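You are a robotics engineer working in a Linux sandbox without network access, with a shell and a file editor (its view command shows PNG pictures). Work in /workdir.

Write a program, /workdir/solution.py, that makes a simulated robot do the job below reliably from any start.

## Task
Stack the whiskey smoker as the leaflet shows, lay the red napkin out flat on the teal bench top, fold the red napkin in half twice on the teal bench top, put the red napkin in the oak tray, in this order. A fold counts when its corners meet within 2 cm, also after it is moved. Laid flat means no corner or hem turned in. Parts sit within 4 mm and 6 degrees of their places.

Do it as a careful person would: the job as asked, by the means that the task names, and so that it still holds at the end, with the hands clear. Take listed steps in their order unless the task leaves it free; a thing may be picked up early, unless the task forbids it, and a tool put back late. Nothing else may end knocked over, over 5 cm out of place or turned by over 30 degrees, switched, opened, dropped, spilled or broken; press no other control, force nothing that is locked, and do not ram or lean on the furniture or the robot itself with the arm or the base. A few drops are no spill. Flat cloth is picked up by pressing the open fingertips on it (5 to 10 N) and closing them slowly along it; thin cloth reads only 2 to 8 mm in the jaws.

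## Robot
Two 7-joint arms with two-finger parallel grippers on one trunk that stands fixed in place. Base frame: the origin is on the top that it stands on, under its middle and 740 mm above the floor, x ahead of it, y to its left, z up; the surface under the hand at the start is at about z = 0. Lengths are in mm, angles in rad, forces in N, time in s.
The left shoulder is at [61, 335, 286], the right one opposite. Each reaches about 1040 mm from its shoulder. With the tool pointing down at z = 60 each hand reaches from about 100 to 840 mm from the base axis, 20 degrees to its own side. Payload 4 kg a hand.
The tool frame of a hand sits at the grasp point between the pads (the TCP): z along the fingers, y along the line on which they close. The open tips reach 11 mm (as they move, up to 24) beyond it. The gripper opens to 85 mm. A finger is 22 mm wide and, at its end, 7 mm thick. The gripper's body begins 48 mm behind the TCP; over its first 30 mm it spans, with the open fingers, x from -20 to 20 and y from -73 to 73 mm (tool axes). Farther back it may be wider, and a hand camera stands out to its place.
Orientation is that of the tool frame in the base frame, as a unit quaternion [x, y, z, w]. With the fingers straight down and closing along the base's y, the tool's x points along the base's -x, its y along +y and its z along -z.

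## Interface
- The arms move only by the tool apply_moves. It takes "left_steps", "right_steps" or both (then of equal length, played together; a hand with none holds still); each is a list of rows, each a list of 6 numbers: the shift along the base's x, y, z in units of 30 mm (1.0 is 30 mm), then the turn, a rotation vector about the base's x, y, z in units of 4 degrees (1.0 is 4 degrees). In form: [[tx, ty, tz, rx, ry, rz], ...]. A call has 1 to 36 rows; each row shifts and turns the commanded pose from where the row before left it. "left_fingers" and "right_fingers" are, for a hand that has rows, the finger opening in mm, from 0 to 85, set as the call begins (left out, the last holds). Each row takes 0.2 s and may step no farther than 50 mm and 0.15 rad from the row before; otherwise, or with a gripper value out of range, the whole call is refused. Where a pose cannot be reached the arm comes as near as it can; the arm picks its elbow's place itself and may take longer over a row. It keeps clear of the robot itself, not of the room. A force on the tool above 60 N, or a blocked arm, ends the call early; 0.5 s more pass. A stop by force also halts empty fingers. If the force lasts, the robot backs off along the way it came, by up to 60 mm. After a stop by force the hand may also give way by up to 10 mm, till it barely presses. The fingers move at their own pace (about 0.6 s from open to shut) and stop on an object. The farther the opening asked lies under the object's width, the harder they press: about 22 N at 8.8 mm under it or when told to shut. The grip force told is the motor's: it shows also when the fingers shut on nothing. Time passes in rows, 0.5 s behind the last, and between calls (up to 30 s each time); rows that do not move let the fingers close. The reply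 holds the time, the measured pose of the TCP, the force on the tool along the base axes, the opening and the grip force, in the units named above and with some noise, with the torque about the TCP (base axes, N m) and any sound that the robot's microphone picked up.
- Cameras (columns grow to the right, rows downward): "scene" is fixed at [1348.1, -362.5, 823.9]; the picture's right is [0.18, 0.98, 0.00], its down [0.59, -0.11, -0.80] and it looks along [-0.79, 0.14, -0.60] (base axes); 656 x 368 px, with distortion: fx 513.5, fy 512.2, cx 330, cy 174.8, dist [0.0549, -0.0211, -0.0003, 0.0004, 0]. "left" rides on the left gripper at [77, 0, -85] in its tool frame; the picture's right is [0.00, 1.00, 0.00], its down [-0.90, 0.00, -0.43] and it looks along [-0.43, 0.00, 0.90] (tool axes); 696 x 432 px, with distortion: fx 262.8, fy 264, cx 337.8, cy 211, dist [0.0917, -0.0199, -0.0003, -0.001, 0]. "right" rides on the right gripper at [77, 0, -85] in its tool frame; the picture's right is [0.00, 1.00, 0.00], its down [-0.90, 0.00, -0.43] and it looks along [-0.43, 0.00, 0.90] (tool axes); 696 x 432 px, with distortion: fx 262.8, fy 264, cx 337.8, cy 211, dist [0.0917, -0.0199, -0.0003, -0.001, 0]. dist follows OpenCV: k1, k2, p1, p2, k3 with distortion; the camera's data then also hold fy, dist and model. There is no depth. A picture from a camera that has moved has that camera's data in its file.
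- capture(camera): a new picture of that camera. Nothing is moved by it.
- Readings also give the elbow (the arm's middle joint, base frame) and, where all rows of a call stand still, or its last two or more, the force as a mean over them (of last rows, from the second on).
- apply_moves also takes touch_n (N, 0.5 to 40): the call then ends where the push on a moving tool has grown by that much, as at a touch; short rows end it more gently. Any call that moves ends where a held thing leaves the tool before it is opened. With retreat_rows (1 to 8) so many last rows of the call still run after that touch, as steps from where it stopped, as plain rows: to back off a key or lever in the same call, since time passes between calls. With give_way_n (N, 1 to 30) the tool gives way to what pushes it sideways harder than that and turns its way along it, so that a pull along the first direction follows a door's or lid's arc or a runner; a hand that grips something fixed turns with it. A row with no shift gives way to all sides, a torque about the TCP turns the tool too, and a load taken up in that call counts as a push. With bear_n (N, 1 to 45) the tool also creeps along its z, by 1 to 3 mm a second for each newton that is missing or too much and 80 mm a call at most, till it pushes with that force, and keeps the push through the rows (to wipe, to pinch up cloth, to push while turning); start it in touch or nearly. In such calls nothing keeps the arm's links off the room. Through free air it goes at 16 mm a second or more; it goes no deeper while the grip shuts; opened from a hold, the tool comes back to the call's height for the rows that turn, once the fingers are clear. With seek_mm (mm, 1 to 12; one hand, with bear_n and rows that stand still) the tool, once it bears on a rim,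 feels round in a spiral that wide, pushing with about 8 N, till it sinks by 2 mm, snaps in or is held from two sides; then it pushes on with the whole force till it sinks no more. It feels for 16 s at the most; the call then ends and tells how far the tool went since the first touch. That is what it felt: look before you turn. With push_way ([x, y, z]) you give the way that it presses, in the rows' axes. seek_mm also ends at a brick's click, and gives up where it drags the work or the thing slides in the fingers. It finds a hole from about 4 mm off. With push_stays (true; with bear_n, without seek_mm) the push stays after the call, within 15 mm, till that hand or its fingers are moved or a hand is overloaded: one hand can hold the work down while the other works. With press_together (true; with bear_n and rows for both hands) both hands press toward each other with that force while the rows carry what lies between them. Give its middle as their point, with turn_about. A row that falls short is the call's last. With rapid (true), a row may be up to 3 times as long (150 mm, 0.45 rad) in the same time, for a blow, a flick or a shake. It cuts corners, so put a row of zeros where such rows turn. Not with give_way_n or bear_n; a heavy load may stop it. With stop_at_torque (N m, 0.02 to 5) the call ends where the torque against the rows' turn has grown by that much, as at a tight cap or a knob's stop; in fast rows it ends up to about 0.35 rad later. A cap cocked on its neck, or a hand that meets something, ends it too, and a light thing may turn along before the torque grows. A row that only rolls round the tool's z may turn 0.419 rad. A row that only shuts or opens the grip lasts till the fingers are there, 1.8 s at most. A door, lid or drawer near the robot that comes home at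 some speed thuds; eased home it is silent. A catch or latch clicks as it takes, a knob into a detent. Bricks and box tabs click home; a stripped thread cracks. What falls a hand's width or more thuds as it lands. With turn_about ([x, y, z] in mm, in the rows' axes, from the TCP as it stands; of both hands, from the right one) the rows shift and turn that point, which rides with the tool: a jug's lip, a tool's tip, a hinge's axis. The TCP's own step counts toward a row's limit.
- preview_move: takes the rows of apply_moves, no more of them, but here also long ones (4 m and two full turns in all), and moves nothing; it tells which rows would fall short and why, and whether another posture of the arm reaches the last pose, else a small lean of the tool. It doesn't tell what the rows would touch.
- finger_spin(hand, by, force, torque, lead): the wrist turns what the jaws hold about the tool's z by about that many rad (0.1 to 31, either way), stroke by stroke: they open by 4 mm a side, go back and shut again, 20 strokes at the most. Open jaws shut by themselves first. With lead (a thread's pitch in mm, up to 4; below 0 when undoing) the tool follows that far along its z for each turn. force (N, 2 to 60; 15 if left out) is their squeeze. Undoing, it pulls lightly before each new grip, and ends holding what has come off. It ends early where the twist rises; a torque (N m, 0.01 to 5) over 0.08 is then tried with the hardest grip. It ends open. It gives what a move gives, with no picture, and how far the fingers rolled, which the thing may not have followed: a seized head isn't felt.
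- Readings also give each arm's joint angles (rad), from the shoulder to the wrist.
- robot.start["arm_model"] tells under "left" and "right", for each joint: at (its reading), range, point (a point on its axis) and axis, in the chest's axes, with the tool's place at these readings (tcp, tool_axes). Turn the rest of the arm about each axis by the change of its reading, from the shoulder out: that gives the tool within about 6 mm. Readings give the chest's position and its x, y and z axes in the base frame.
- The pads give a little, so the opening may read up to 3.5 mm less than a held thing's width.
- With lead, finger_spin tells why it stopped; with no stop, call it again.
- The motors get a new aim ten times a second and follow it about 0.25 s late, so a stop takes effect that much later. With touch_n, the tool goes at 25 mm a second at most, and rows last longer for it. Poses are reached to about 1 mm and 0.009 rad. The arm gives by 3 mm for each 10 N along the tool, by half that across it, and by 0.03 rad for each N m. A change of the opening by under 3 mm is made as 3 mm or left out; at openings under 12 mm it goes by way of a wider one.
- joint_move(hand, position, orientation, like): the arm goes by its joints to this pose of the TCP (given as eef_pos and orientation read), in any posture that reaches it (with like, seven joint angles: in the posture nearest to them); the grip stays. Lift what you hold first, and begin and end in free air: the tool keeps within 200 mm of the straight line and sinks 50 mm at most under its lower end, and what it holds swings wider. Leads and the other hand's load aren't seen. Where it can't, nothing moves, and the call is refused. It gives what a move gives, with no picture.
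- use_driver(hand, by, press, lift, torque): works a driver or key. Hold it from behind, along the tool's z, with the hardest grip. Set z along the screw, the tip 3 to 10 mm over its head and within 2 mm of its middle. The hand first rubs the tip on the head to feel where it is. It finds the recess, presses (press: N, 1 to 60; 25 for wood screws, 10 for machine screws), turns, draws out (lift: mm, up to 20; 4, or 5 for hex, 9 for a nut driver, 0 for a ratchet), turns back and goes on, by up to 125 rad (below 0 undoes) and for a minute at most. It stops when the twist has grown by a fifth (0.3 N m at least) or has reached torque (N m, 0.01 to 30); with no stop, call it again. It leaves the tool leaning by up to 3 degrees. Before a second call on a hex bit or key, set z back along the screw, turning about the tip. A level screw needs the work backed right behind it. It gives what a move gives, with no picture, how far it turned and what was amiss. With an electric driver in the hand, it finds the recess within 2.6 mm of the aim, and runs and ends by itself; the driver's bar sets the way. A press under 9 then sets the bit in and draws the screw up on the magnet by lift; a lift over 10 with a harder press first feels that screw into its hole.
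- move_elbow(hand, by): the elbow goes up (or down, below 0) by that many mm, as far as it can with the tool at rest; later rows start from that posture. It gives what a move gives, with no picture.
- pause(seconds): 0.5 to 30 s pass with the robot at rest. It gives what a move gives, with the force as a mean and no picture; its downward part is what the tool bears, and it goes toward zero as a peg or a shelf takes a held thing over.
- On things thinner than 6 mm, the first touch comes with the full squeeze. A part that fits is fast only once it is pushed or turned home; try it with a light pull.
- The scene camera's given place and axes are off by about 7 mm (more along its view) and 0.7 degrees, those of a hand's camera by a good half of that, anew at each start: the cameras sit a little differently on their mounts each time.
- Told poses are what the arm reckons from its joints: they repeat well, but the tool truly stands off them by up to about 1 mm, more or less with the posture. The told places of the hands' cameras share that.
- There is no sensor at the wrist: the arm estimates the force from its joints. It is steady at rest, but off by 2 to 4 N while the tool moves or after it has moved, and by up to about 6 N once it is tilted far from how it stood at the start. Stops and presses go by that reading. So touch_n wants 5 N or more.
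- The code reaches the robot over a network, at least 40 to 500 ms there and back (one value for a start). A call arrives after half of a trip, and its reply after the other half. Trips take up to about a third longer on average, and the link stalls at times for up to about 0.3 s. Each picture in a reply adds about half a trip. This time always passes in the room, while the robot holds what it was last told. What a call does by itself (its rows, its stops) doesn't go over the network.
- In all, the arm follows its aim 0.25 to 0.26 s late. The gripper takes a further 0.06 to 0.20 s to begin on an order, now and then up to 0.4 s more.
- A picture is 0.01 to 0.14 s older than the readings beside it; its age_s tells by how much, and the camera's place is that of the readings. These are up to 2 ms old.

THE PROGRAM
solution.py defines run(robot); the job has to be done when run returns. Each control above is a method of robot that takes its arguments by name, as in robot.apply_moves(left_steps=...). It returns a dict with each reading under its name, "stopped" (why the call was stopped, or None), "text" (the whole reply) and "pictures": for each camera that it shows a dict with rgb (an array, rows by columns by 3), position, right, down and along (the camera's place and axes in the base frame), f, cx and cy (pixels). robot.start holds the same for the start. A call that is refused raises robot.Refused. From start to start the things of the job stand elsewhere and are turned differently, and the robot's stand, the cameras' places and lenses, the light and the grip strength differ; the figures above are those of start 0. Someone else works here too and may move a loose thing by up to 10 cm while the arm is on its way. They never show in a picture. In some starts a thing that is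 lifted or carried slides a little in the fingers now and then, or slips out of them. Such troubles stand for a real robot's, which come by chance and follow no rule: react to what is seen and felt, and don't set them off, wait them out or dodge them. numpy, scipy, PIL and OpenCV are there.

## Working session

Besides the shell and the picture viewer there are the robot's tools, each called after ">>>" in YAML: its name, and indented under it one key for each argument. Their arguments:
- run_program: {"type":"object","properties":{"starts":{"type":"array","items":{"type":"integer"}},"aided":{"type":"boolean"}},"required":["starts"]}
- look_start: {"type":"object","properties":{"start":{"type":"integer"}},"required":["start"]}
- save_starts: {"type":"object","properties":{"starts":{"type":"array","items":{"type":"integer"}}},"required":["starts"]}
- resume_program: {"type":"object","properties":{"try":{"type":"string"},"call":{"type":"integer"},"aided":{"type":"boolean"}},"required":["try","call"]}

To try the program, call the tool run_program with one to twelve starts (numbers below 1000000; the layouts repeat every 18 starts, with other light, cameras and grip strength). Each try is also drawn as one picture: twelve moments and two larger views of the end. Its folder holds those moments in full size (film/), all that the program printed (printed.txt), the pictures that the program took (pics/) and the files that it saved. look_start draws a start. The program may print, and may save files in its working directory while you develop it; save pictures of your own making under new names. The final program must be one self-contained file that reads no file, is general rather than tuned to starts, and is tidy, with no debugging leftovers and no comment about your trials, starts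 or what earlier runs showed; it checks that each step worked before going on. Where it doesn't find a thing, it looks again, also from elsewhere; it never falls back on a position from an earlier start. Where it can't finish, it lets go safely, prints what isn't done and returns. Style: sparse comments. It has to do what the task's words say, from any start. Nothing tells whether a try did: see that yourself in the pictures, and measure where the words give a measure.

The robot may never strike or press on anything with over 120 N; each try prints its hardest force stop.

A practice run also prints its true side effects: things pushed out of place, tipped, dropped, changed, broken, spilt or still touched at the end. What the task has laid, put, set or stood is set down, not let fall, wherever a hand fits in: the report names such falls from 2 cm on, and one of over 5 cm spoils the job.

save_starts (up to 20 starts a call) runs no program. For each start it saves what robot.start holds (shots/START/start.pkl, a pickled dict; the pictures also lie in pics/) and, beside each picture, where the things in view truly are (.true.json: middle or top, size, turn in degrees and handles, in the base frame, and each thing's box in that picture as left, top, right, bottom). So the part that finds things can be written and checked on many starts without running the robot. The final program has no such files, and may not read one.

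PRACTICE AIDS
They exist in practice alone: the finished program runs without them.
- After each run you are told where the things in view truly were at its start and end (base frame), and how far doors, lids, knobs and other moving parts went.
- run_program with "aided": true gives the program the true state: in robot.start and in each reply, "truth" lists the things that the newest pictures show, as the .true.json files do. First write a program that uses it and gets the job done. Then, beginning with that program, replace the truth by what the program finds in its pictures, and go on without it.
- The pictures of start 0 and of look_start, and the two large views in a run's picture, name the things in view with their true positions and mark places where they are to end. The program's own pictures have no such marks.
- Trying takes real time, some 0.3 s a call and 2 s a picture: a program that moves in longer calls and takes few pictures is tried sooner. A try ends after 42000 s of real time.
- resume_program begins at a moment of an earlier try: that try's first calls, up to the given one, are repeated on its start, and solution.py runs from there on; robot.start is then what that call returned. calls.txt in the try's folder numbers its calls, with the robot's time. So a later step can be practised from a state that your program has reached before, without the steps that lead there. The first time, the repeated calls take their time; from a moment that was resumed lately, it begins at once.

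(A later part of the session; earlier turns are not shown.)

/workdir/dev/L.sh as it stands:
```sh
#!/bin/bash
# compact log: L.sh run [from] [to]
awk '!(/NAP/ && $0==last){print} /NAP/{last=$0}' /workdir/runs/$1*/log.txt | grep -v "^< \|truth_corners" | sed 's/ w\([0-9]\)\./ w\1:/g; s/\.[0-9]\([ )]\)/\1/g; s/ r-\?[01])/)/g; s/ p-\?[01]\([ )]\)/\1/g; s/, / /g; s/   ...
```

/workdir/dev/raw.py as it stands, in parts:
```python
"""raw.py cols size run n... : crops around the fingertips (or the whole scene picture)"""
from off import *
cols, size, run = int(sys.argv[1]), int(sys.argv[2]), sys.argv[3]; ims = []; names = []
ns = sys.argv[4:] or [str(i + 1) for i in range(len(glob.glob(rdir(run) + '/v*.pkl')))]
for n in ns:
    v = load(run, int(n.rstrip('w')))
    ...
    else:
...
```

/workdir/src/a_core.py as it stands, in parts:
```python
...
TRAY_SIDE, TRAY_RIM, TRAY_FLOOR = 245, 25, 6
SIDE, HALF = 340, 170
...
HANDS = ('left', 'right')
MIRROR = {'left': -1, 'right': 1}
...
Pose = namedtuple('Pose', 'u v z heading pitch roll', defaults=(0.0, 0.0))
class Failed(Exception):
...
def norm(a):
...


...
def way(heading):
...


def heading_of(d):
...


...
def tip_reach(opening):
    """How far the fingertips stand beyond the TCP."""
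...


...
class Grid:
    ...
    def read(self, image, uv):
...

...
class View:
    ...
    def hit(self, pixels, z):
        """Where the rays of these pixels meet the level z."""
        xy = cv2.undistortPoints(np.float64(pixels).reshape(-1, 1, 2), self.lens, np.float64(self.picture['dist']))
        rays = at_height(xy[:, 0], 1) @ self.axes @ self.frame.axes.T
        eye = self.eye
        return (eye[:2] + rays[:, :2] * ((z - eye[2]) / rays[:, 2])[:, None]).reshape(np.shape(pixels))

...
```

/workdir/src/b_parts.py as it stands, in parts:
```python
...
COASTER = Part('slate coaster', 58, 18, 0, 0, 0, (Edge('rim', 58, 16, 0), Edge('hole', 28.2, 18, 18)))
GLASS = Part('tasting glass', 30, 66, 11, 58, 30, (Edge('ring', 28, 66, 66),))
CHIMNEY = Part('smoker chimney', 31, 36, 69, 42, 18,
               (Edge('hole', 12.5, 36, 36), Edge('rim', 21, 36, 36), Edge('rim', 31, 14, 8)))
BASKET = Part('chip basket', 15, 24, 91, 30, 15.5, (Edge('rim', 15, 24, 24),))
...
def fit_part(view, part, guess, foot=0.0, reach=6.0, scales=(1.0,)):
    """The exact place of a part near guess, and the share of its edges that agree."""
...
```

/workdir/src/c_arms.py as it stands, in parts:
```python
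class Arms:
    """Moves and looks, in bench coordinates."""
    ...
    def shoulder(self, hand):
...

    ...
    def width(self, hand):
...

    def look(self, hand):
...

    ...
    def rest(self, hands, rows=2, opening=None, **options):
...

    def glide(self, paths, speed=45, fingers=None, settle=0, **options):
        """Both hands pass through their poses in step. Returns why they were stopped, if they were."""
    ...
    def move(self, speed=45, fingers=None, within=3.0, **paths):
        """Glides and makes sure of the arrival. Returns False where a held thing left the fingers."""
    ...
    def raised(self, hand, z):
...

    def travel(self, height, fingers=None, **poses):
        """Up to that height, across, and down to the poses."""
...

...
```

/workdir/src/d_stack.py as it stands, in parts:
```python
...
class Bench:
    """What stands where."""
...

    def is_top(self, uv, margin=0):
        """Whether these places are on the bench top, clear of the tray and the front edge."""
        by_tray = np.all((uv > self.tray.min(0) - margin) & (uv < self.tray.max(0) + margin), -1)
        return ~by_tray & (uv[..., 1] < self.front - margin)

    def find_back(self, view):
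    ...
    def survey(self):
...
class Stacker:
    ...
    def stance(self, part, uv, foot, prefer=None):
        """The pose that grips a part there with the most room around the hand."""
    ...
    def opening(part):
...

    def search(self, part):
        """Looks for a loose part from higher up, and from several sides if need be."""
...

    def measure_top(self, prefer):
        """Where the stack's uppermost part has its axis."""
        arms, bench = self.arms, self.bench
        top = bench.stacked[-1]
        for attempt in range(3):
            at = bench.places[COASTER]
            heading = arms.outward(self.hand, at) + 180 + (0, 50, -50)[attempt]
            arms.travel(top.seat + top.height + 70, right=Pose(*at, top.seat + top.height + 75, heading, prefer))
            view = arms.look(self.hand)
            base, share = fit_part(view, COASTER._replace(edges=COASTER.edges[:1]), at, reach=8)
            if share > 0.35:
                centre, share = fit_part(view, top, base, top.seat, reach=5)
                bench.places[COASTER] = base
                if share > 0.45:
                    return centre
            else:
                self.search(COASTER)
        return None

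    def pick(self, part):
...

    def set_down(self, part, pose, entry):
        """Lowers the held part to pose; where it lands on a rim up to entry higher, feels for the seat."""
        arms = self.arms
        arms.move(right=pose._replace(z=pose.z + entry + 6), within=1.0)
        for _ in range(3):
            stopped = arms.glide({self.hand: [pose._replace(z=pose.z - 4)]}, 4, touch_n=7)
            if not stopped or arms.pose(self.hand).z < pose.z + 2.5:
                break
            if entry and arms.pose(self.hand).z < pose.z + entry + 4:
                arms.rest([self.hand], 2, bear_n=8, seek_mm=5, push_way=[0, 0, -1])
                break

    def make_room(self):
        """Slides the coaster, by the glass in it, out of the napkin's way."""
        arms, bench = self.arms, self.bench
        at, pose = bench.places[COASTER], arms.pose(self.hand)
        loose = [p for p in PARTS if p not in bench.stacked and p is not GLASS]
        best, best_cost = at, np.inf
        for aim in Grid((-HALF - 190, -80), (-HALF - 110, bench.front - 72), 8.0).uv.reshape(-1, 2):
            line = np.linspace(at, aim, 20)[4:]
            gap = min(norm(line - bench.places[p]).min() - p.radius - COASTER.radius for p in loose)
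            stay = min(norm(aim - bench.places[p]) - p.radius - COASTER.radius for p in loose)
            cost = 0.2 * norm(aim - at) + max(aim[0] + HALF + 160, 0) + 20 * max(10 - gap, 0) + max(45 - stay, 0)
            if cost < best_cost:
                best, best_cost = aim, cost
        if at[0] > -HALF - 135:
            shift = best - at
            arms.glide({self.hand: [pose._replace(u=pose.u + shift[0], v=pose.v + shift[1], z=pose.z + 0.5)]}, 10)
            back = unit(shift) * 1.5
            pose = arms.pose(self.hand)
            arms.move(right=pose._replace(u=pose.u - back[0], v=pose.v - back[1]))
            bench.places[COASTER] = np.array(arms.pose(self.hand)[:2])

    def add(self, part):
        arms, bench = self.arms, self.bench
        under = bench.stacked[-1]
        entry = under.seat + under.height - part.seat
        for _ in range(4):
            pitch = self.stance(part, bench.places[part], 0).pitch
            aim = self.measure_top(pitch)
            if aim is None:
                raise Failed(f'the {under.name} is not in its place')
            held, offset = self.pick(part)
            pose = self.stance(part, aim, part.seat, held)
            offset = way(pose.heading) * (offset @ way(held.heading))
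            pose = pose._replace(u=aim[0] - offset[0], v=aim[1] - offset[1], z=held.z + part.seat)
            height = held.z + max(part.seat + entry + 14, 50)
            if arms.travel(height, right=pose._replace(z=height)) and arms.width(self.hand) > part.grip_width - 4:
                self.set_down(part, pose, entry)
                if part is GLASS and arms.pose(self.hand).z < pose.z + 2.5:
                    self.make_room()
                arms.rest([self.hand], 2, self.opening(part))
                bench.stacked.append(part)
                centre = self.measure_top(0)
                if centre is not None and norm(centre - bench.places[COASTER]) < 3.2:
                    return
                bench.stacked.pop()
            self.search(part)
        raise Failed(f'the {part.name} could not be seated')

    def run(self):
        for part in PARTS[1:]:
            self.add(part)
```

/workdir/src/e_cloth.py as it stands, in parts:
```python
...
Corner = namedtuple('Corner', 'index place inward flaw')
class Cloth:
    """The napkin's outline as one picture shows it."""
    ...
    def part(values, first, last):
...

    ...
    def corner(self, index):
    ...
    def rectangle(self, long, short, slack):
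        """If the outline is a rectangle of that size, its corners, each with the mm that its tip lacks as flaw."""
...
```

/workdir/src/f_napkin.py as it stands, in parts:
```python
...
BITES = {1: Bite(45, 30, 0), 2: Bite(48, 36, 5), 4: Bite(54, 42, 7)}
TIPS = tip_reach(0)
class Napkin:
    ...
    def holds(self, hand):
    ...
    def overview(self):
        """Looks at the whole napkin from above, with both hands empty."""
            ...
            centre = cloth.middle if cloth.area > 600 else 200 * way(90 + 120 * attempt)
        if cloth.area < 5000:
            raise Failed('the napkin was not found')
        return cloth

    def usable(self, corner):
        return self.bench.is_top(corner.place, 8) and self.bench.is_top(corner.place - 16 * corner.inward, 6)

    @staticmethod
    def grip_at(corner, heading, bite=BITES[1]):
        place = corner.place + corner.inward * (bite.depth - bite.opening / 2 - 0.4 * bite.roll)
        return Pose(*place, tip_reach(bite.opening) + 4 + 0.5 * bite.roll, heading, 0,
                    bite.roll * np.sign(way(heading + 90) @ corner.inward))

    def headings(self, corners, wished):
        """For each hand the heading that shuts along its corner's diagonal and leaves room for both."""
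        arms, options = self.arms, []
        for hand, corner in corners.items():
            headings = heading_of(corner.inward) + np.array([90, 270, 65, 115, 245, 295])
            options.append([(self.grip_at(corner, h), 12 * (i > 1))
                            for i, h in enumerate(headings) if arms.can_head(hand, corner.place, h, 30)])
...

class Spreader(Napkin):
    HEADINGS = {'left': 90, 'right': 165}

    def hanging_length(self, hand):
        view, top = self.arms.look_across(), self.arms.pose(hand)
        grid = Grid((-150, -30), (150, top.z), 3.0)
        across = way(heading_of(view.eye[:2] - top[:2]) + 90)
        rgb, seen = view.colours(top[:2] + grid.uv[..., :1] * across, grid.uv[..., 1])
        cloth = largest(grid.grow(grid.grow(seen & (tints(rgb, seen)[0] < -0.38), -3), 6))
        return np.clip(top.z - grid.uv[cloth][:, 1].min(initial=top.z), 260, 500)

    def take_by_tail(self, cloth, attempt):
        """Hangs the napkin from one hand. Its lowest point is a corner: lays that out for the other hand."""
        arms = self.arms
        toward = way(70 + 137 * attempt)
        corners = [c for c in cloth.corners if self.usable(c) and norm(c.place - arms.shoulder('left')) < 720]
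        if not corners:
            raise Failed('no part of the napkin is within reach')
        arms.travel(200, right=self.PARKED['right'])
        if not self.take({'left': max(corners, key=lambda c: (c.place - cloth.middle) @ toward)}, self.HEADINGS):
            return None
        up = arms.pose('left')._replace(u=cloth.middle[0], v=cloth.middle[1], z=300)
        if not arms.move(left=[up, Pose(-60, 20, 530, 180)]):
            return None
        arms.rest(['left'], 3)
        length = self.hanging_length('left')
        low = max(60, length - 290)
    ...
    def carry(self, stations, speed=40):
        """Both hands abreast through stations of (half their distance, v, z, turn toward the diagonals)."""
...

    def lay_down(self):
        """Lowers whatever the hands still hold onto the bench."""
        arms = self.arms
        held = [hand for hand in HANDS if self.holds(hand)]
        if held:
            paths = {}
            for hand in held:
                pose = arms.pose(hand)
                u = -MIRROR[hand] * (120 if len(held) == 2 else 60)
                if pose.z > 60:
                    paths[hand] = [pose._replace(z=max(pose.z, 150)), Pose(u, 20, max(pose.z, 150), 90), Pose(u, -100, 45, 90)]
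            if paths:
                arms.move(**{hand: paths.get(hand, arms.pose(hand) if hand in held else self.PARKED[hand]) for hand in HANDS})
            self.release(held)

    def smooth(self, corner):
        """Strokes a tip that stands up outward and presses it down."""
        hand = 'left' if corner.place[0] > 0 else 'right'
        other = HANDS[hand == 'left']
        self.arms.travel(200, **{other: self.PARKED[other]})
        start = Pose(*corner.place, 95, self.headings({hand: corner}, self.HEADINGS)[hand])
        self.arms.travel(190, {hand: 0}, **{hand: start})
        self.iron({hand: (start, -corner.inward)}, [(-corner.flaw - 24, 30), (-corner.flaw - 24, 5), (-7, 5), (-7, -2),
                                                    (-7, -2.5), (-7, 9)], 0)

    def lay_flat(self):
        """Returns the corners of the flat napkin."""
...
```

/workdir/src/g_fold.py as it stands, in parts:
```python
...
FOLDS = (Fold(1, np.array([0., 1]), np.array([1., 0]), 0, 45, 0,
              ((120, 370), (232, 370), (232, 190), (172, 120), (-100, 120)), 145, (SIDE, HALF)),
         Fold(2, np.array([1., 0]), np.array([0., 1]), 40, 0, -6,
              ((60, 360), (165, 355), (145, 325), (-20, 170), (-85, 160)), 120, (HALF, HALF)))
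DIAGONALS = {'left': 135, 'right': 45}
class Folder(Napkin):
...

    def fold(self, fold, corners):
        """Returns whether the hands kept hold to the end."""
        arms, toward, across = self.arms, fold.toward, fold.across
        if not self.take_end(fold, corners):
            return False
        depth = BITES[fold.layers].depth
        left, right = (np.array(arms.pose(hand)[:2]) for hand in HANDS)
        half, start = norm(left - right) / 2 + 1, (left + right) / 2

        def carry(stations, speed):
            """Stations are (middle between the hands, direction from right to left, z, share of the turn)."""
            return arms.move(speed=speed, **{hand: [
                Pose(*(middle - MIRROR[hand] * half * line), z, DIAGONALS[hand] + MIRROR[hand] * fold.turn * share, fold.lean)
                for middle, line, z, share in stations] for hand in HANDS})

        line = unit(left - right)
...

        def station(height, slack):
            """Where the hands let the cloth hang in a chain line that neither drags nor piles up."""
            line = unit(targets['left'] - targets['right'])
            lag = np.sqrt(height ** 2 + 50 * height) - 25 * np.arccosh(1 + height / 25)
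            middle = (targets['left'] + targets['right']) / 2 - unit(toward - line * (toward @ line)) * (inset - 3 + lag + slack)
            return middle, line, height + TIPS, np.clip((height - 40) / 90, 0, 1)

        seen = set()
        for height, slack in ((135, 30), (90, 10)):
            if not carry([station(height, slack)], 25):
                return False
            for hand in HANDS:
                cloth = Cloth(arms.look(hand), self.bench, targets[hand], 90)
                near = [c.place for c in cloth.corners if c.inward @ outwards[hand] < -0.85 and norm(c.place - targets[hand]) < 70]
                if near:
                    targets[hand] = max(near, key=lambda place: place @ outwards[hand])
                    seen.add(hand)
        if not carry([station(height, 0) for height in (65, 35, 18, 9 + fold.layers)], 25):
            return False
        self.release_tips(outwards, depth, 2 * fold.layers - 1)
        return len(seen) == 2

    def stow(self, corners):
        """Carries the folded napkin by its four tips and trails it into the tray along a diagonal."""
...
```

>>> resume_program:
  try: "023_start37"
  call: 83
  aided: true

```text
start 37: the program ran to its end; ended at 311 s after 88 calls; force stops 0; side effects: none; picture: runs/035_start37/film.png
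truly, at the start (base frame, mm): slate coaster middle [656.0, -227.0, 9.0], turned 155.0 degrees; tasting glass middle [729.0, -394.0, 33.0], turned 121.0 degrees; smoker chimney middle [650.0, -440.0, 18.0], turned 133.0 degrees; chip basket middle [570.0, -326.0, 12.0], turned 152.0 degrees; smoker lid middle [516.0, -246.0, 16.0], turned 134.0 degrees; red napkin middle [398.0, -69.0, 21.0], its own corners [[453.0, -134.0, 1.0], [340.0, -124.0, 1.0], [337.0, 47.0, 1.0], [497.0, -27.0, 1.0]], 31% lying open; teal bench top top [318.0, -177.0, 0.0], turned 135.0 degrees; leaflet middle [406.0, -484.0, 133.0], turned 150.0 degrees
truly, at the end (base frame, mm): slate coaster middle [656.0, -227.0, 9.0], turned 155.0 degrees; tasting glass middle [729.0, -394.0, 33.0], turned 121.0 degrees; smoker chimney middle [650.0, -440.0, 18.0], turned 133.0 degrees; chip basket middle [570.0, -326.0, 12.0], turned 152.0 degrees; smoker lid middle [516.0, -246.0, 16.0], turned 134.0 degrees; red napkin middle [176.0, 146.0, 9.0], its own corners [[285.0, 151.0, 13.0], [280.0, 150.0, 11.0], [281.0, 122.0, 14.0], [282.0, 124.0, 7.0]], 28% lying open; teal bench top top [318.0, -177.0, 0.0], turned 135.0 degrees; tray top [173.0, 152.0, 6.0], turned 135.0 degrees; oak tray middle [173.0, 152.0, 13.0], turned 135.0 degrees; leaflet middle [406.0, -484.0, 133.0], turned 150.0 degrees
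```

```bash
cd /workdir/dev; ./L.sh 035 | grep -v "w29\|w3[0-2] \|w[3-8][0-9] g0 Fz-*[01] \|w[3-5]:. g[0-4] " | sed 's/np.float64//g; s/array//g'
```

```text
> overview
 r1  cloth v001 area 0.95 whole 1 (144 -168 f6) (162 -154 f4) (165 164 f0) (-166 159 f0) (-163 -166 f1)
  NAP [[-164 -168 1] [-172 160 1] [161 164 6] [151 -155 10]] open 0.99 top 10.0
box [(([ 162. -169.]) 11) (([165. 165.]) 3) (([-166.  158.]) 0) (([-170. -169.]) 9)]
> smooth
 #4 t167 l(162 -168 94 h45) w0:0 g21 Fz1  
 #5 t170 l(157 -163 33 h45) w0:0 g21 Fz-3  
 #6 t171 l(157 -164 111 h45) w0:0 g21 Fz-1  
> smooth
 #7 t174 l(266 70 299 h90) w0:0 g21 Fz-2  
 #8 t177 r(-169 -168 94 h135) w0:0 g20 Fz0  
 #9 t180 r(-165 -165 33 h135) w0:0 g20 Fz-0  
 #10 t181 r(-165 -164 110 h135) w0:0 g20 Fz-0  
> overview
 r2  cloth v002 area 0.95 whole 1 (162 -165 f2) (165 164 f0) (-166 159 f0) (-163 -166 f1)
  NAP [[-165 -168 1] [-172 160 1] [161 164 6] [157 -163 10]] open 1 top 10.0
box [(([ 163. -169.]) 5) (([165. 165.]) 3) (([-166.  158.]) 0) (([-169. -170.]) 9)]
> fold
> pinch left 136.83
 l3  cloth v003 area 0.11 whole 0 (164 167 f0)
 #16 t192 l(158 162 22 h139) w45 g1 Fz5 B 
 #18 t195 l(141 147 25 h139) w1:5 g26 Fz3  
> pinch right 42.4
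 r4  cloth v004 area 0.12 whole 0 (-171 161 f0)
  NAP [[-161 -166 1] [-172 160 1] [141 147 5] [160 -160 10]] open 0.98 top 13.0
 #21 t198 r(-165 156 22 h43) w45 g1 Fz5 B 
 #23 t200 r(-149 140 24 h43) w1:5 g25 Fz2  
 #24 t208 l(146 -99 120 h90) w1:5 g26 Fz-1 r(-146 -100 118 h90) w1:5 g26 Fz0  
 #25 t211 l(146 1 159 h90) w1:5 g26 Fz-1 r(-145 1 160 h90) w1:5 g26 Fz0  
 l5  cloth v005 area 0.07 whole 0 (147 160 f1)
  NAP [[-182 143 1] [-145 3 136] [146 0 139] [144 159 1]] open 0.55 top 146.0
 r6  cloth v006 area 0.08 whole 0 (-182 142 f1)
  NAP [[-182 143 1] [-145 3 136] [147 1 139] [144 159 1]] open 0.55 top 146.0
 #28 t214 l(133 73 114 h110) w1:5 g26 Fz1 r(-159 58 113 h70) w1:5 g26 Fz0  
 l7  cloth v007 area 0.07 whole 0 (147 161 f1)
  NAP [[-182 143 1] [-159 59 90] [132 73 94] [144 159 1]] open 0.52 top 100.0
 r8  cloth v008 area 0.05 whole 0 (-183 143 f1)
  NAP [[-182 143 1] [-159 59 91] [133 72 94] [144 159 1]] open 0.52 top 101.0
 #31 t217 l(129 138 34 h135) w1:5 g26 Fz-0 r(-162 122 34 h45) w1:5 g26 Fz0  
 #34 t224 l(142 150 35 h135) w0:0 g21 Fz-2 r(-175 135 35 h45) w0:0 g21 Fz1  
 #35 t226 l(142 151 109 h135) w0:0 g21 Fz-2 r(-174 135 108 h45) w0:0 g21 Fz0  
fold True
 l9 r10> overview
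 r11  cloth v011 area 0.49 whole 1 (159 -7 f1) (149 155 f1) (-179 142 f1) (-182 -19 f2)
  NAP [[-182 144 1] [-179 137 2] [140 154 6] [145 159 1]] open 0.52 top 12.0
box [(([161.  -8.]) 4) (([151. 158.]) 5) (([-182.  144.]) 5) (([-180.  -20.]) 2)]
> fold
> lift_layers left 133.26 2
> pinch left 133.26 [48 36 5]
 l12  cloth v012 area 0.12 whole 0 (148 162 f1)
 #43 t241 l(139 154 23 h133 r5) w47 g1 Fz5 B 
 #45 t243 l(123 136 25 h133 r5) w2:0 g26 Fz3  
 #46 t244 l(102 113 84 h133) w2:0 g26 Fz0  
 l13  cloth v013 area 0.07 whole 0 
  NAP [[-182 144 1] [-179 137 2] [103 111 66] [103 112 59]] open 0.48 top 66.0
 #48 t246 l(123 136 44 h133) w2:0 g26 Fz1  
> pinch right 40.99 [48 36 5]
 r14  cloth v014 area 0.11 whole 0 (156 -12 f0)
  NAP [[-182 144 1] [-179 138 2] [127 132 28] [129 132 21]] open 0.51 top 30.0
 #53 t252 r(130 12 25 h43 r-5) w2:0 g23 Fz1  
 #54 t253 r(130 12 26 h43 r-5) w2:0 g26 Fz-0  
 #55 t260 l(-84 102 160 h135 p-6) w2:0 g26 Fz-1 r(-84 -23 160 h45 p-6) w2:0 g26 Fz1  
 #56 t261 l(-26 103 159 h135 p-6) w2:0 g26 Fz0 r(-25 -23 159 h45 p-6) w2:0 g25 Fz0  
 l15  cloth v015 area 0.03 whole 0 
  NAP [[135 79 7] [128 73 5] [-25 101 143] [-23 100 135]] open 0.29 top 154.0
 r16  cloth v016 area 0.08 whole 0 (120 -83 f1)
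  NAP [[135 79 7] [128 73 5] [-25 101 142] [-23 100 135]] open 0.29 top 154.0
 #59 t264 l(29 86 114 h135 p-6) w2:0 g26 Fz-1 r(29 -40 113 h45 p-6) w2:0 g26 Fz1  
 l17  cloth v017 area 0.03 whole 0 
  NAP [[135 79 7] [128 73 5] [31 84 98] [33 84 90]] open 0.29 top 108.0
 r18  cloth v018 area 0.05 whole 0 (121 -83 f1)
 #62 t267 l(94 86 35 h135 p-6) w2:0 g26 Fz1 r(95 -40 36 h45 p-6) w2:0 g25 Fz1  
 #65 t273 l(110 101 36 h135 p-7) w0:0 g21 Fz-2 r(111 -57 36 h45 p-6) w0:0 g20 Fz0  
 #66 t274 l(110 102 110 h135 p-6) w0:0 g20 Fz-2 r(111 -57 110 h45 p-6) w0:0 g20 Fz-0  
fold False
 l19 r20> overview
 r21  cloth v021 area 0.26 whole 1 (121 -88 f0) (138 75 f5) (111 95 f7) (-31 99 f1) (-44 -67 f0)
  NAP [[135 79 9] [129 74 5] [112 95 4] [103 86 1]] open 0.27 top 17.0
box [(([121. -88.]) 1) (([143.  91.]) 15) (([-32.  99.]) 2) (([-45. -67.]) 3)]
> stow
> lift_layers left -218.96 4
> pinch left -218.96 [54 42 7]
 l22  cloth v022 area 0.13 whole 0 (138 79 f5) (113 98 f7)
 #74 t286 l(128 70 23 h141 r7) w54 g0 Fz4 B 
 #77 t290 l(82 32 83 h141) w2:7 g26 Fz-1  
 l23  cloth v023 area 0.05 whole 0 
  NAP [[79 36 77] [82 33 68] [66 45 86] [72 57 72]] open 0.23 top 86.0
 #79 t292 l(106 53 44 h141) w2:7 g26 Fz-1  
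 #80 t300 l(332 -36 146 h45) w2:7 g26 Fz-1  
 #81 t302 l(263 32 44 h45) w2:7 g26 Fz-0  
 #84 t307 l(245 50 42 h45) w0:0 g21 Fz-2  
 #85 t308 l(245 50 110 h45) w0:0 g20 Fz-2  
stow True
 l24 #87 t310 l(250 39 300 h90) w0:0 g21 Fz-2  
  NAP [[239 51 13] [242 47 11] [222 28 14] [222 30 7]] open 0.28 top 24.0
```

```bash
cd /workdir/dev; python3 raw.py 4 300 035_start37 9 10 11 13 15 17 19 21 22 23 24w 25w && echo ok
```

```text
12
ok
```

View /workdir/view/a.png

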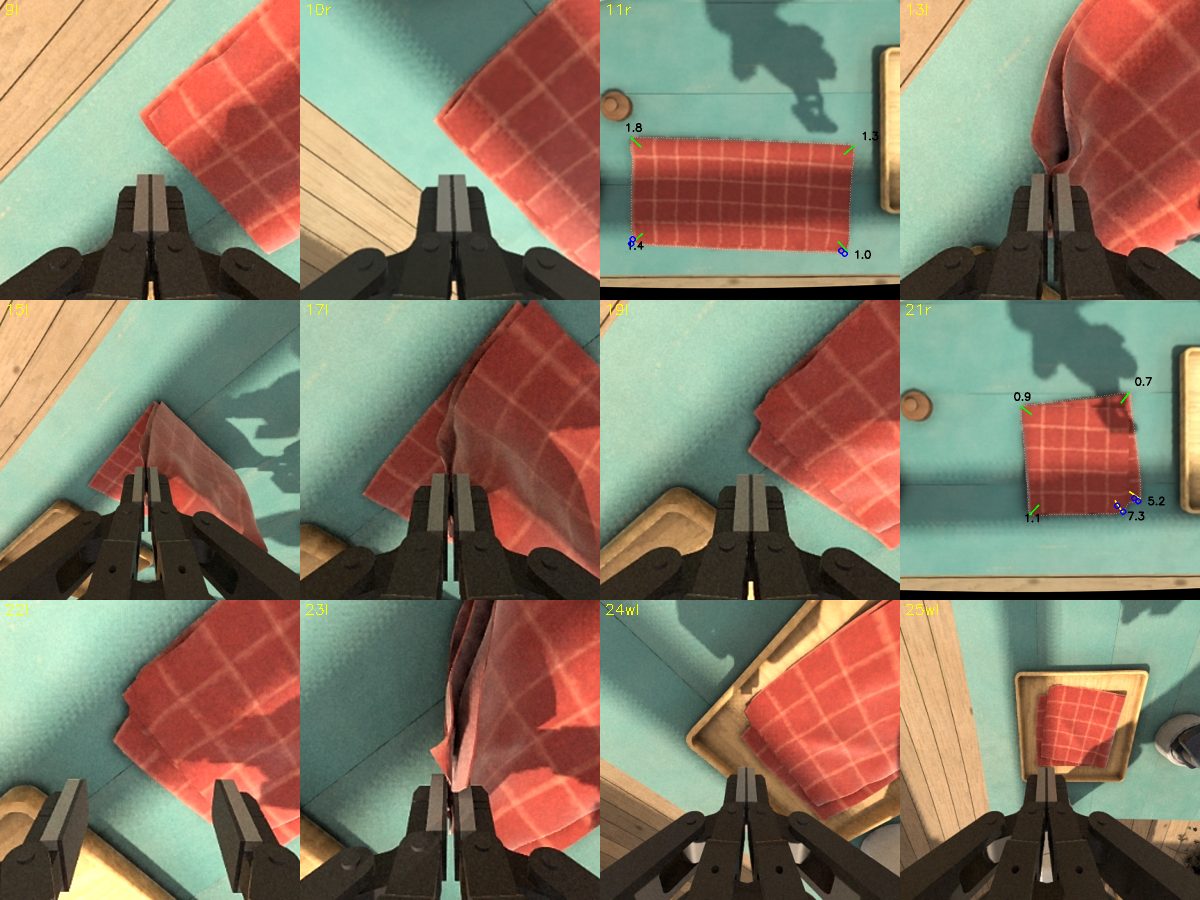

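```bash
cd /workdir; python3 - <<'P'
s = open('src/g_fold.py').read()
a, b = s.index("        seen = set()"), s.index("        if not carry([station(height, 0)")
s = s[:a] + '''        for look, (height, slack) in enumerate(((135, 30), (95, 12), (120, 10), (75, 10), (135, 45))):
            if not carry([station(height, slack)], 25):
                return False
            found = {hand: self.lower_corner(hand, targets[hand], outwards[hand]) for hand in HANDS}
            for hand, other in permutations(HANDS):
                if found[hand]:
                    targets[hand] = found[hand].place
                elif found[other] and look == 0:
                    turn = heading_of(found[other].inward) - heading_of(-outwards[other])
                    targets[hand] = found[other].place + way(heading_of(-MIRROR[hand] * across) + turn) * (fold.size[0] - 6)
            if look and all(found.values()):
                break
''' + s[b:]
s = s.replace("        return len(seen) == 2\n", "        return all(found.values())\n")
s = s.replace('''    def fold(self, fold, corners):
        """Returns whether the hands kept hold to the end."""
''', '''    def lower_corner(self, hand, place, outward):
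        cloth = Cloth(self.arms.look(hand), self.bench, place, 100)
        near = [c for c in cloth.corners if c.inward @ outward < -0.85 and norm(c.place - place) < 80]
        return max(near, key=lambda c: c.place @ outward, default=None)

    def fold(self, fold, corners):
        """Returns whether the held corners were set down on the lower ones."""
''')
s = s.replace('''                Pose(*(middle - MIRROR[hand] * half * line), z, DIAGONALS[hand] + MIRROR[hand] * fold.turn * share, fold.lean)
''', '''                Pose(*(middle - MIRROR[hand] * half * line), z,
                     DIAGONALS[hand] + MIRROR[hand] * fold.turn * share + heading_of(line) - heading_of(across), fold.lean)
''')
s += '''
    def in_tray(self):
        arms, bench = self.arms, self.bench
        centre = bench.tray.mean(0)
        for shift in (0, 40):
            arms.travel(200, {'left': 85}, left=Pose(centre[0] - 50, centre[1] + shift, 310 + shift, 90), right=self.PARKED['right'])
            cloth = Cloth(arms.look('left'), bench, centre, 200, TRAY_FLOOR + 4)
            if cloth.whole:
                break
        return bool(cloth.rectangle(HALF, HALF, 25)) and np.abs(cloth.points - centre).max() < TRAY_SIDE / 2

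    def run(self, corners):
        """From the flat napkin on. A step is tried again for as long as it leaves the napkin as it was."""
        size = (SIDE, SIDE)
        for fold in FOLDS + (None,):
            for _ in range(3):
                done = self.fold(fold, corners) if fold else self.stow(corners) and self.in_tray()
                if done and not fold:
                    return True
                self.lay_down()
                cloth = self.overview()
                corners = cloth.rectangle(*(fold.size if done else size), 15)
                if corners is None or max(c.flaw for c in corners) > 14:
                    return False
                if done:
                    size = fold.size
                    break
            else:
                return False


def let_go(arms):
    """Lowers a hand that still holds something till it touches, opens it and lifts it clear."""
    for hand in HANDS:
        if arms.width(hand) > 0.6 and arms.state[hand + '_gripper_force'] > 5:
            arms.glide({hand: [arms.pose(hand)._replace(z=TIPS + 5)]}, 10, touch_n=8)
            arms.rest([hand], 2, min(arms.width(hand) + 25, 85))
        arms.glide({hand: [arms.raised(hand, 220)]}, 30)


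def run(robot):
    arms = Arms(robot)
    bench = Bench(arms)
    undone = ['stacking the smoker', 'laying out, folding and stowing the napkin']
    try:
        bench.survey()
        Stacker(arms, bench).run()
        undone.pop(0)
        for _ in range(6):
            if Folder(arms, bench).run(Spreader(arms, bench).lay_flat()):
                print('done')
                return
        raise Failed('the folds did not come out right')
    except (Failed, robot.Refused) as error:
        let_go(arms)
        print(f"not done: {'; '.join(undone)} ({error})")
'''
open('src/g_fold.py', 'w').write(s)

s = open('src/f_napkin.py').read()
a, b = s.index("    def lay_down(self)"), s.index("    def smooth(self")
lay = s[a:b]; s = s[:a] + s[b:]
s = s.replace("\n\nclass Spreader", "\n" + lay.rstrip('\n') + "\n\n\nclass Spreader")
s = s.replace("""    @staticmethod
    def grip_at(corner, heading, bite=BITES[1]):
        place = corner.place + corner.inward * (bite.depth - bite.opening / 2 - 0.4 * bite.roll)
        return Pose(*place, tip_reach(bite.opening) + 4 + 0.5 * bite.roll, heading, 0,
""", """    def grip_at(self, corner, heading, bite=BITES[1]):
        place = corner.place + corner.inward * (bite.depth - bite.opening / 2 - 0.4 * bite.roll)
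        floor = (TRAY_FLOOR + 3) * self.bench.is_tray(place)
        return Pose(*place, floor + tip_reach(bite.opening) + 4 + 0.5 * bite.roll, heading, 0,
""")
s = s.replace("""        if not corners:
            raise Failed('no part of the napkin is within reach')
""", """        if not corners:
            corners = [self.inner_hold(cloth)]
""")
s = s.replace("""    def take_by_tail(self""", '''    def inner_hold(self, cloth):
        """A place for both fingers on the cloth itself, where the outline offers none."""
        grid, bench = cloth.grid, self.bench
        free = (bench.is_top(grid.uv, 35) | bench.is_tray(grid.uv, -50)) & (norm(grid.uv - self.arms.shoulder('left')) < 760)
        depth = ndimage.distance_transform_edt(cloth.mask) * (free & (norm(grid.uv - self.arms.shoulder('left')) > 240))
        if depth.max() * grid.step < 8:
            raise Failed('no part of the napkin is within reach')
        return Corner(0, grid.uv[np.unravel_index(depth.argmax(), grid.shape)], way(0), 9)

    def take_by_tail(self''')
open('src/f_napkin.py', 'w').write(s)

s = open('src/d_stack.py').read()
s = s.replace('''    def is_top(self, uv, margin=0):
        """Whether these places are on the bench top, clear of the tray and the front edge."""
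        by_tray = np.all((uv > self.tray.min(0) - margin) & (uv < self.tray.max(0) + margin), -1)
        return ~by_tray & (uv[..., 1] < self.front - margin)
''', '''    def is_tray(self, uv, margin=0):
        return np.all((uv > self.tray.min(0) - margin) & (uv < self.tray.max(0) + margin), -1)

    def is_top(self, uv, margin=0):
        """Whether these places are on the bench top, clear of the tray and the front edge."""
        return ~self.is_tray(uv, margin) & (uv[..., 1] < self.front - margin)
''')
a, b = s.index("    def set_down(self"), s.index("    def make_room(self")
s = s[:a] + '''    def set_down(self, pose, entry):
        """Lowers the held part; where it lands on a rim up to entry higher, feels for the seat. True if it is seated."""
        arms = self.arms
        if not arms.move(right=pose._replace(z=pose.z + entry + 6), within=1.0):
            return False
        for _ in range(3):
            stopped = arms.glide({self.hand: [pose._replace(z=pose.z - 6)]}, 4, touch_n=7)
            if not stopped or arms.pose(self.hand).z < pose.z + 2.5:
                break
            if entry and arms.pose(self.hand).z < pose.z + entry + 4:
                arms.rest([self.hand], 2, bear_n=8, seek_mm=5, push_way=[0, 0, -1])
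                break
        return -5 < arms.pose(self.hand).z - pose.z < 2.5

''' + s[b:]
a, b = s.index("    def add(self"), s.index("    def run(self")
s = s[:a] + '''    def holds(self, part):
        return self.arms.width(self.hand) > part.grip_width - 4

    def add(self, part):
        arms, bench = self.arms, self.bench
        under = bench.stacked[-1]
        entry = under.seat + under.height - part.seat
        for _ in range(5):
            aim = self.measure_top(self.stance(part, bench.places[part], 0).pitch, as_seat=True)
            if aim is None:
                raise Failed(f'the {under.name} is not in its place')
            held, offset = self.pick(part)
            pose = self.stance(part, aim, part.seat, held)
            offset = way(pose.heading) * (offset @ way(held.heading))
            pose = pose._replace(u=aim[0] - offset[0], v=aim[1] - offset[1], z=held.z + part.seat)
            height = held.z + max(part.seat + entry + 14, 50)
            if arms.travel(height, right=pose._replace(z=height)) and self.holds(part) and self.set_down(pose, entry):
                if part is GLASS:
                    self.make_room()
                arms.rest([self.hand], 2, self.opening(part))
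                bench.stacked.append(part)
                centre = self.measure_top(0)
                if centre is not None and norm(centre - bench.places[COASTER]) < (4.5 if part is BASKET else 3.2):
                    return
                bench.stacked.pop()
            elif self.holds(part) and arms.travel(height, right=held._replace(z=held.z + 25)):
                arms.glide({self.hand: [held._replace(z=held.z - 6)]}, 5, touch_n=7)
                arms.rest([self.hand], 2, self.opening(part))
                continue
            self.search(part)
        raise Failed(f'the {part.name} could not be seated')

''' + s[b:]
s = s.replace('''    def measure_top(self, prefer):
        """Where the stack's uppermost part has its axis."""
        arms, bench = self.arms, self.bench
        top = bench.stacked[-1]
''', '''    def measure_top(self, pitch, as_seat=False):
        """Where the stack's uppermost part has its axis. The seat round the basket is the chimney's."""
        arms, bench = self.arms, self.bench
        top = bench.stacked[-1]
        shape = CHIMNEY._replace(edges=CHIMNEY.edges[1:]) if as_seat and top is BASKET else top
''').replace("top.seat + top.height + 75, heading, prefer))", "top.seat + top.height + 75, heading, pitch))").replace("fit_part(view, top, base, top.seat, reach=5)", "fit_part(view, shape, base, shape.seat, reach=5)")
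open('src/d_stack.py', 'w').write(s)
P
sed -n 40,127p src/b_parts.py; grep -h "set_down" -A6 runs/022*/log.txt | grep "touch_n\|seek\|h[0-9]* p" | cut -c1-130 | head -24
```

```text
def edge_strength(view, centre, edge, heights, directions, offsets):
    """Strength of an edge along each direction, at each offset from its radius."""
    span = 2.6 if edge.kind == 'ring' else 0.7
    radii = edge.radius + offsets[:, None] + np.array([-span, 0, span])
    rgb, seen = view.colours(centre + directions[:, None] * radii.ravel()[:, None], heights[:, None])
    inner, middle, outer = np.moveaxis(np.log(rgb).reshape(len(directions), len(offsets), 3, 3), 2, 0)
    step = outer - inner
    if edge.kind == 'ring':
        strength = (middle - (inner + outer) / 2 - 0.25 * np.abs(step))[..., 0]
    elif edge.kind == 'hole':
        strength = step.mean(-1)
    else:
        strength = norm(step @ np.array([[1.5, -1.5, 0], [0, 0.7, -0.7], [0.25, 0.1, 0]]).T)
    return strength * seen.all(1)[:, None]


def fit_part(view, part, guess, foot=0.0, reach=6.0, scales=(1.0,)):
    """The exact place of a part near guess, and the share of its edges that agree."""
    around = way(np.arange(0, 360, 5))
    centre, eye = np.array(guess, float), view.eye
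    for span, step in ((reach, 0.5), (2.0, 0.25)):
        offsets = np.arange(-1.5 * span - 6, 1.5 * span + 6.01, 0.25)
        rays, radii, strengths = [], [], []
        for edge in part.edges:
            points = centre + around * edge.radius
            heights = foot + np.where(((eye[:2] - points) * around).sum(1) > 0, edge.bottom, edge.top)
            shown = np.ones(len(around), bool)
            for other in part.edges:
                if other.top > edge.top + 3:
                    rise = (foot + other.top - heights) / (eye[2] - heights)
                    shown &= norm(points + (eye[:2] - points) * rise[:, None] - centre) > other.radius + 2
            rays.append(around[shown])
            radii.append(np.full(shown.sum(), edge.radius))
            strengths.append(edge_strength(view, centre, edge, heights[shown], around[shown], offsets))
        rays, radii, strengths = np.concatenate(rays), np.concatenate(radii), np.concatenate(strengths)
        rows = np.arange(len(rays))
        votes = strengths / (np.abs(strengths).max(1, keepdims=True) + 0.04)
        shifts = Grid((-span, -span), (span + 0.01, span + 0.01), step).uv.reshape(-1, 2)
        trials = np.concatenate([at_height(shifts, scale - 1) for scale in scales])
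        slopes = np.c_[rays, radii]
        index = np.int32(np.round((trials @ slopes.T - offsets[0]) / 0.25))
        best = trials[np.argmax(votes[rows, index].sum(1))]
        start, centre = centre, centre + best[:2]
    peaks = np.where(np.abs(offsets - (slopes @ best)[:, None]) <= 1.5, strengths, -1).argmax(1)
    before, top, after = (strengths[rows, peaks + k] for k in (-1, 0, 1))
    good = (top > 0.025) & (top >= before) & (top >= after)
    if good.sum() < 12:
        return centre, 0.0
    found = offsets[peaks] + 0.125 * (before - after) / np.minimum(before - 2 * top + after, -1e-6)
    fit = least_squares(lambda x: np.r_[slopes[good] @ x - found[good], 10 * (x[2] - best[2])], best,
                        loss='cauchy', f_scale=0.4)
    return start + fit.x[:2], np.sum(np.abs(fit.fun[:-1]) < 0.8) / len(rays)


def fit_mount(views, places, known=False):
    """The error of a camera's mount (mm and degrees, tool axes), from parts seen from several sides."""
    mount = np.zeros(6)
    parts = list(places)
    centres = np.array([places[p] for p in parts])
    for rough in (True, False):
        sights = []
        for view in views:
            view.remount(mount)
            for i, part in enumerate(parts):
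                if norm(view.eye[:2] - centres[i]) < 1.1 * (view.eye[2] - part.height):
                    if rough:
                        around = Grid(centres[i] - part.radius - 50, centres[i] + part.radius + 50, 2.0)
                        guess, score = spot_part(view, part, around)
                        if score < 0.55 or norm(guess - centres[i]) > 35:
                            continue
                        centre, share = fit_part(view, part, guess, reach=10, scales=np.arange(0.92, 1.09, 0.02))
                    else:
                        centre, share = fit_part(view, part, centres[i], reach=3)
                    if share > 0.5:
                        sights.append((view, i, view.project(at_height(centre, part.height))))

        def misses(x):
            for view in views:
                view.remount(x[:6])
            found = x[6:].reshape(-1, 2)
            off = [(view.hit(pixel, parts[i].height) - found[i]) * 200 / (view.eye[2] - parts[i].height + 50)
                   for view, i, pixel in sights]
            return np.r_[np.ravel(off), x[:3] / 25, x[3:6] / 2, (found - centres).ravel() / (2 if known else 200)]

        fit = least_squares(misses, np.r_[mount, centres.ravel()], loss='soft_l1', f_scale=0.3, x_scale='jac')
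        mount, centres = fit.x[:6], fit.x[6:].reshape(-1, 2)
    error = np.percentile(np.abs(fit.fun[:2 * len(sights)]), 80) if len(sights) >= 4 else np.inf
    return mount, dict(zip(parts, centres)), error
 #37 t81 r(-289.8 35.1 74.2 h144 p7) w58.0 g29 Fz-1  
 #38 t83 r(-288.1 35.3 75.4 h144 p7) w58.0 g29 Fz-2  
 #39 t84 r(-288.4 35.3 74.9 h145 p7) w58.0 g29 Fz-1  
 #40 t86 r(-288.7 35.2 61.7 h144 p7) w58.0 g29 Fz1 {'touch_n': 7} stopped in row 5 (right hand): the force on the tool changed by 
 #41 t88 r(-331.3 33.9 63.4 h144 p7) w57.6 g29 Fz2  
 #57 t111 r(-327.5 27.4 123.2 h141 p0) w41.6 g29 Fz-1  
 #58 t113 r(-326.1 27.7 123.5 h141 p0) w41.6 g29 Fz0  
 #59 t115 r(-326.8 27.8 109.3 h141 p-0) w41.6 g29 Fz4 {'touch_n': 7} 
 #60 t117 r(-326.6 27.9 109.3 h141 p-0) w64.4 g0 Fz-1  
 #61 t118 r(-326.0 27.5 176.9 h141 p0) w64.7 g0 Fz-1  
 #87 t156 r(-327.1 27.6 151.4 h141 p-0) w30.0 g29 Fz-1  
 #88 t157 r(-326.6 28.3 151.5 h141 p0) w30.0 g29 Fz-0  
 #89 t158 r(-327.0 27.5 150.4 h141 p0) w30.0 g29 Fz-1  
 #90 t160 r(-326.5 28.7 151.3 h141 p-0) w30.0 g29 Fz-1  
 #91 t162 r(-327.2 28.4 131.0 h141 p-0) w30.0 g29 Fz0 {'touch_n': 7} stopped in row 7 (right hand): the force on the tool changed 
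 #92 t164 r(-327.1 28.5 130.9 h141 p-0) w52.4 g0 Fz-0  
 #107 t185 r(-327.6 28.0 166.0 h141 p0) w17.6 g29 Fz-1  
 #108 t188 r(-327.8 28.3 150.0 h141 p0) w17.6 g29 Fz1 {'touch_n': 7} stopped in row 6 (right hand): the force on the tool changed 
 #109 t190 r(-327.8 28.3 149.9 h141 p0) w39.6 g0 Fz0  
 #110 t191 r(-326.0 28.1 211.8 h141 p-0) w40.0 g0 Fz-2  
 #38 t73 r(-221.8 40.3 76.5 h151 p20) w58.1 g39 Fz0  
 #39 t74 r(-221.3 41.4 64.2 h151 p20) w58.1 g39 Fz2 {'touch_n': 7} stopped in row 5 (right hand): the force on the tool changed by
 #40 t78 r(-333.1 41.8 66.0 h151 p20) w58.5 g40 Fz2  
 #41 t78 r(-332.9 41.7 66.0 h151 p20) w58.5 g38 Fz3  
```

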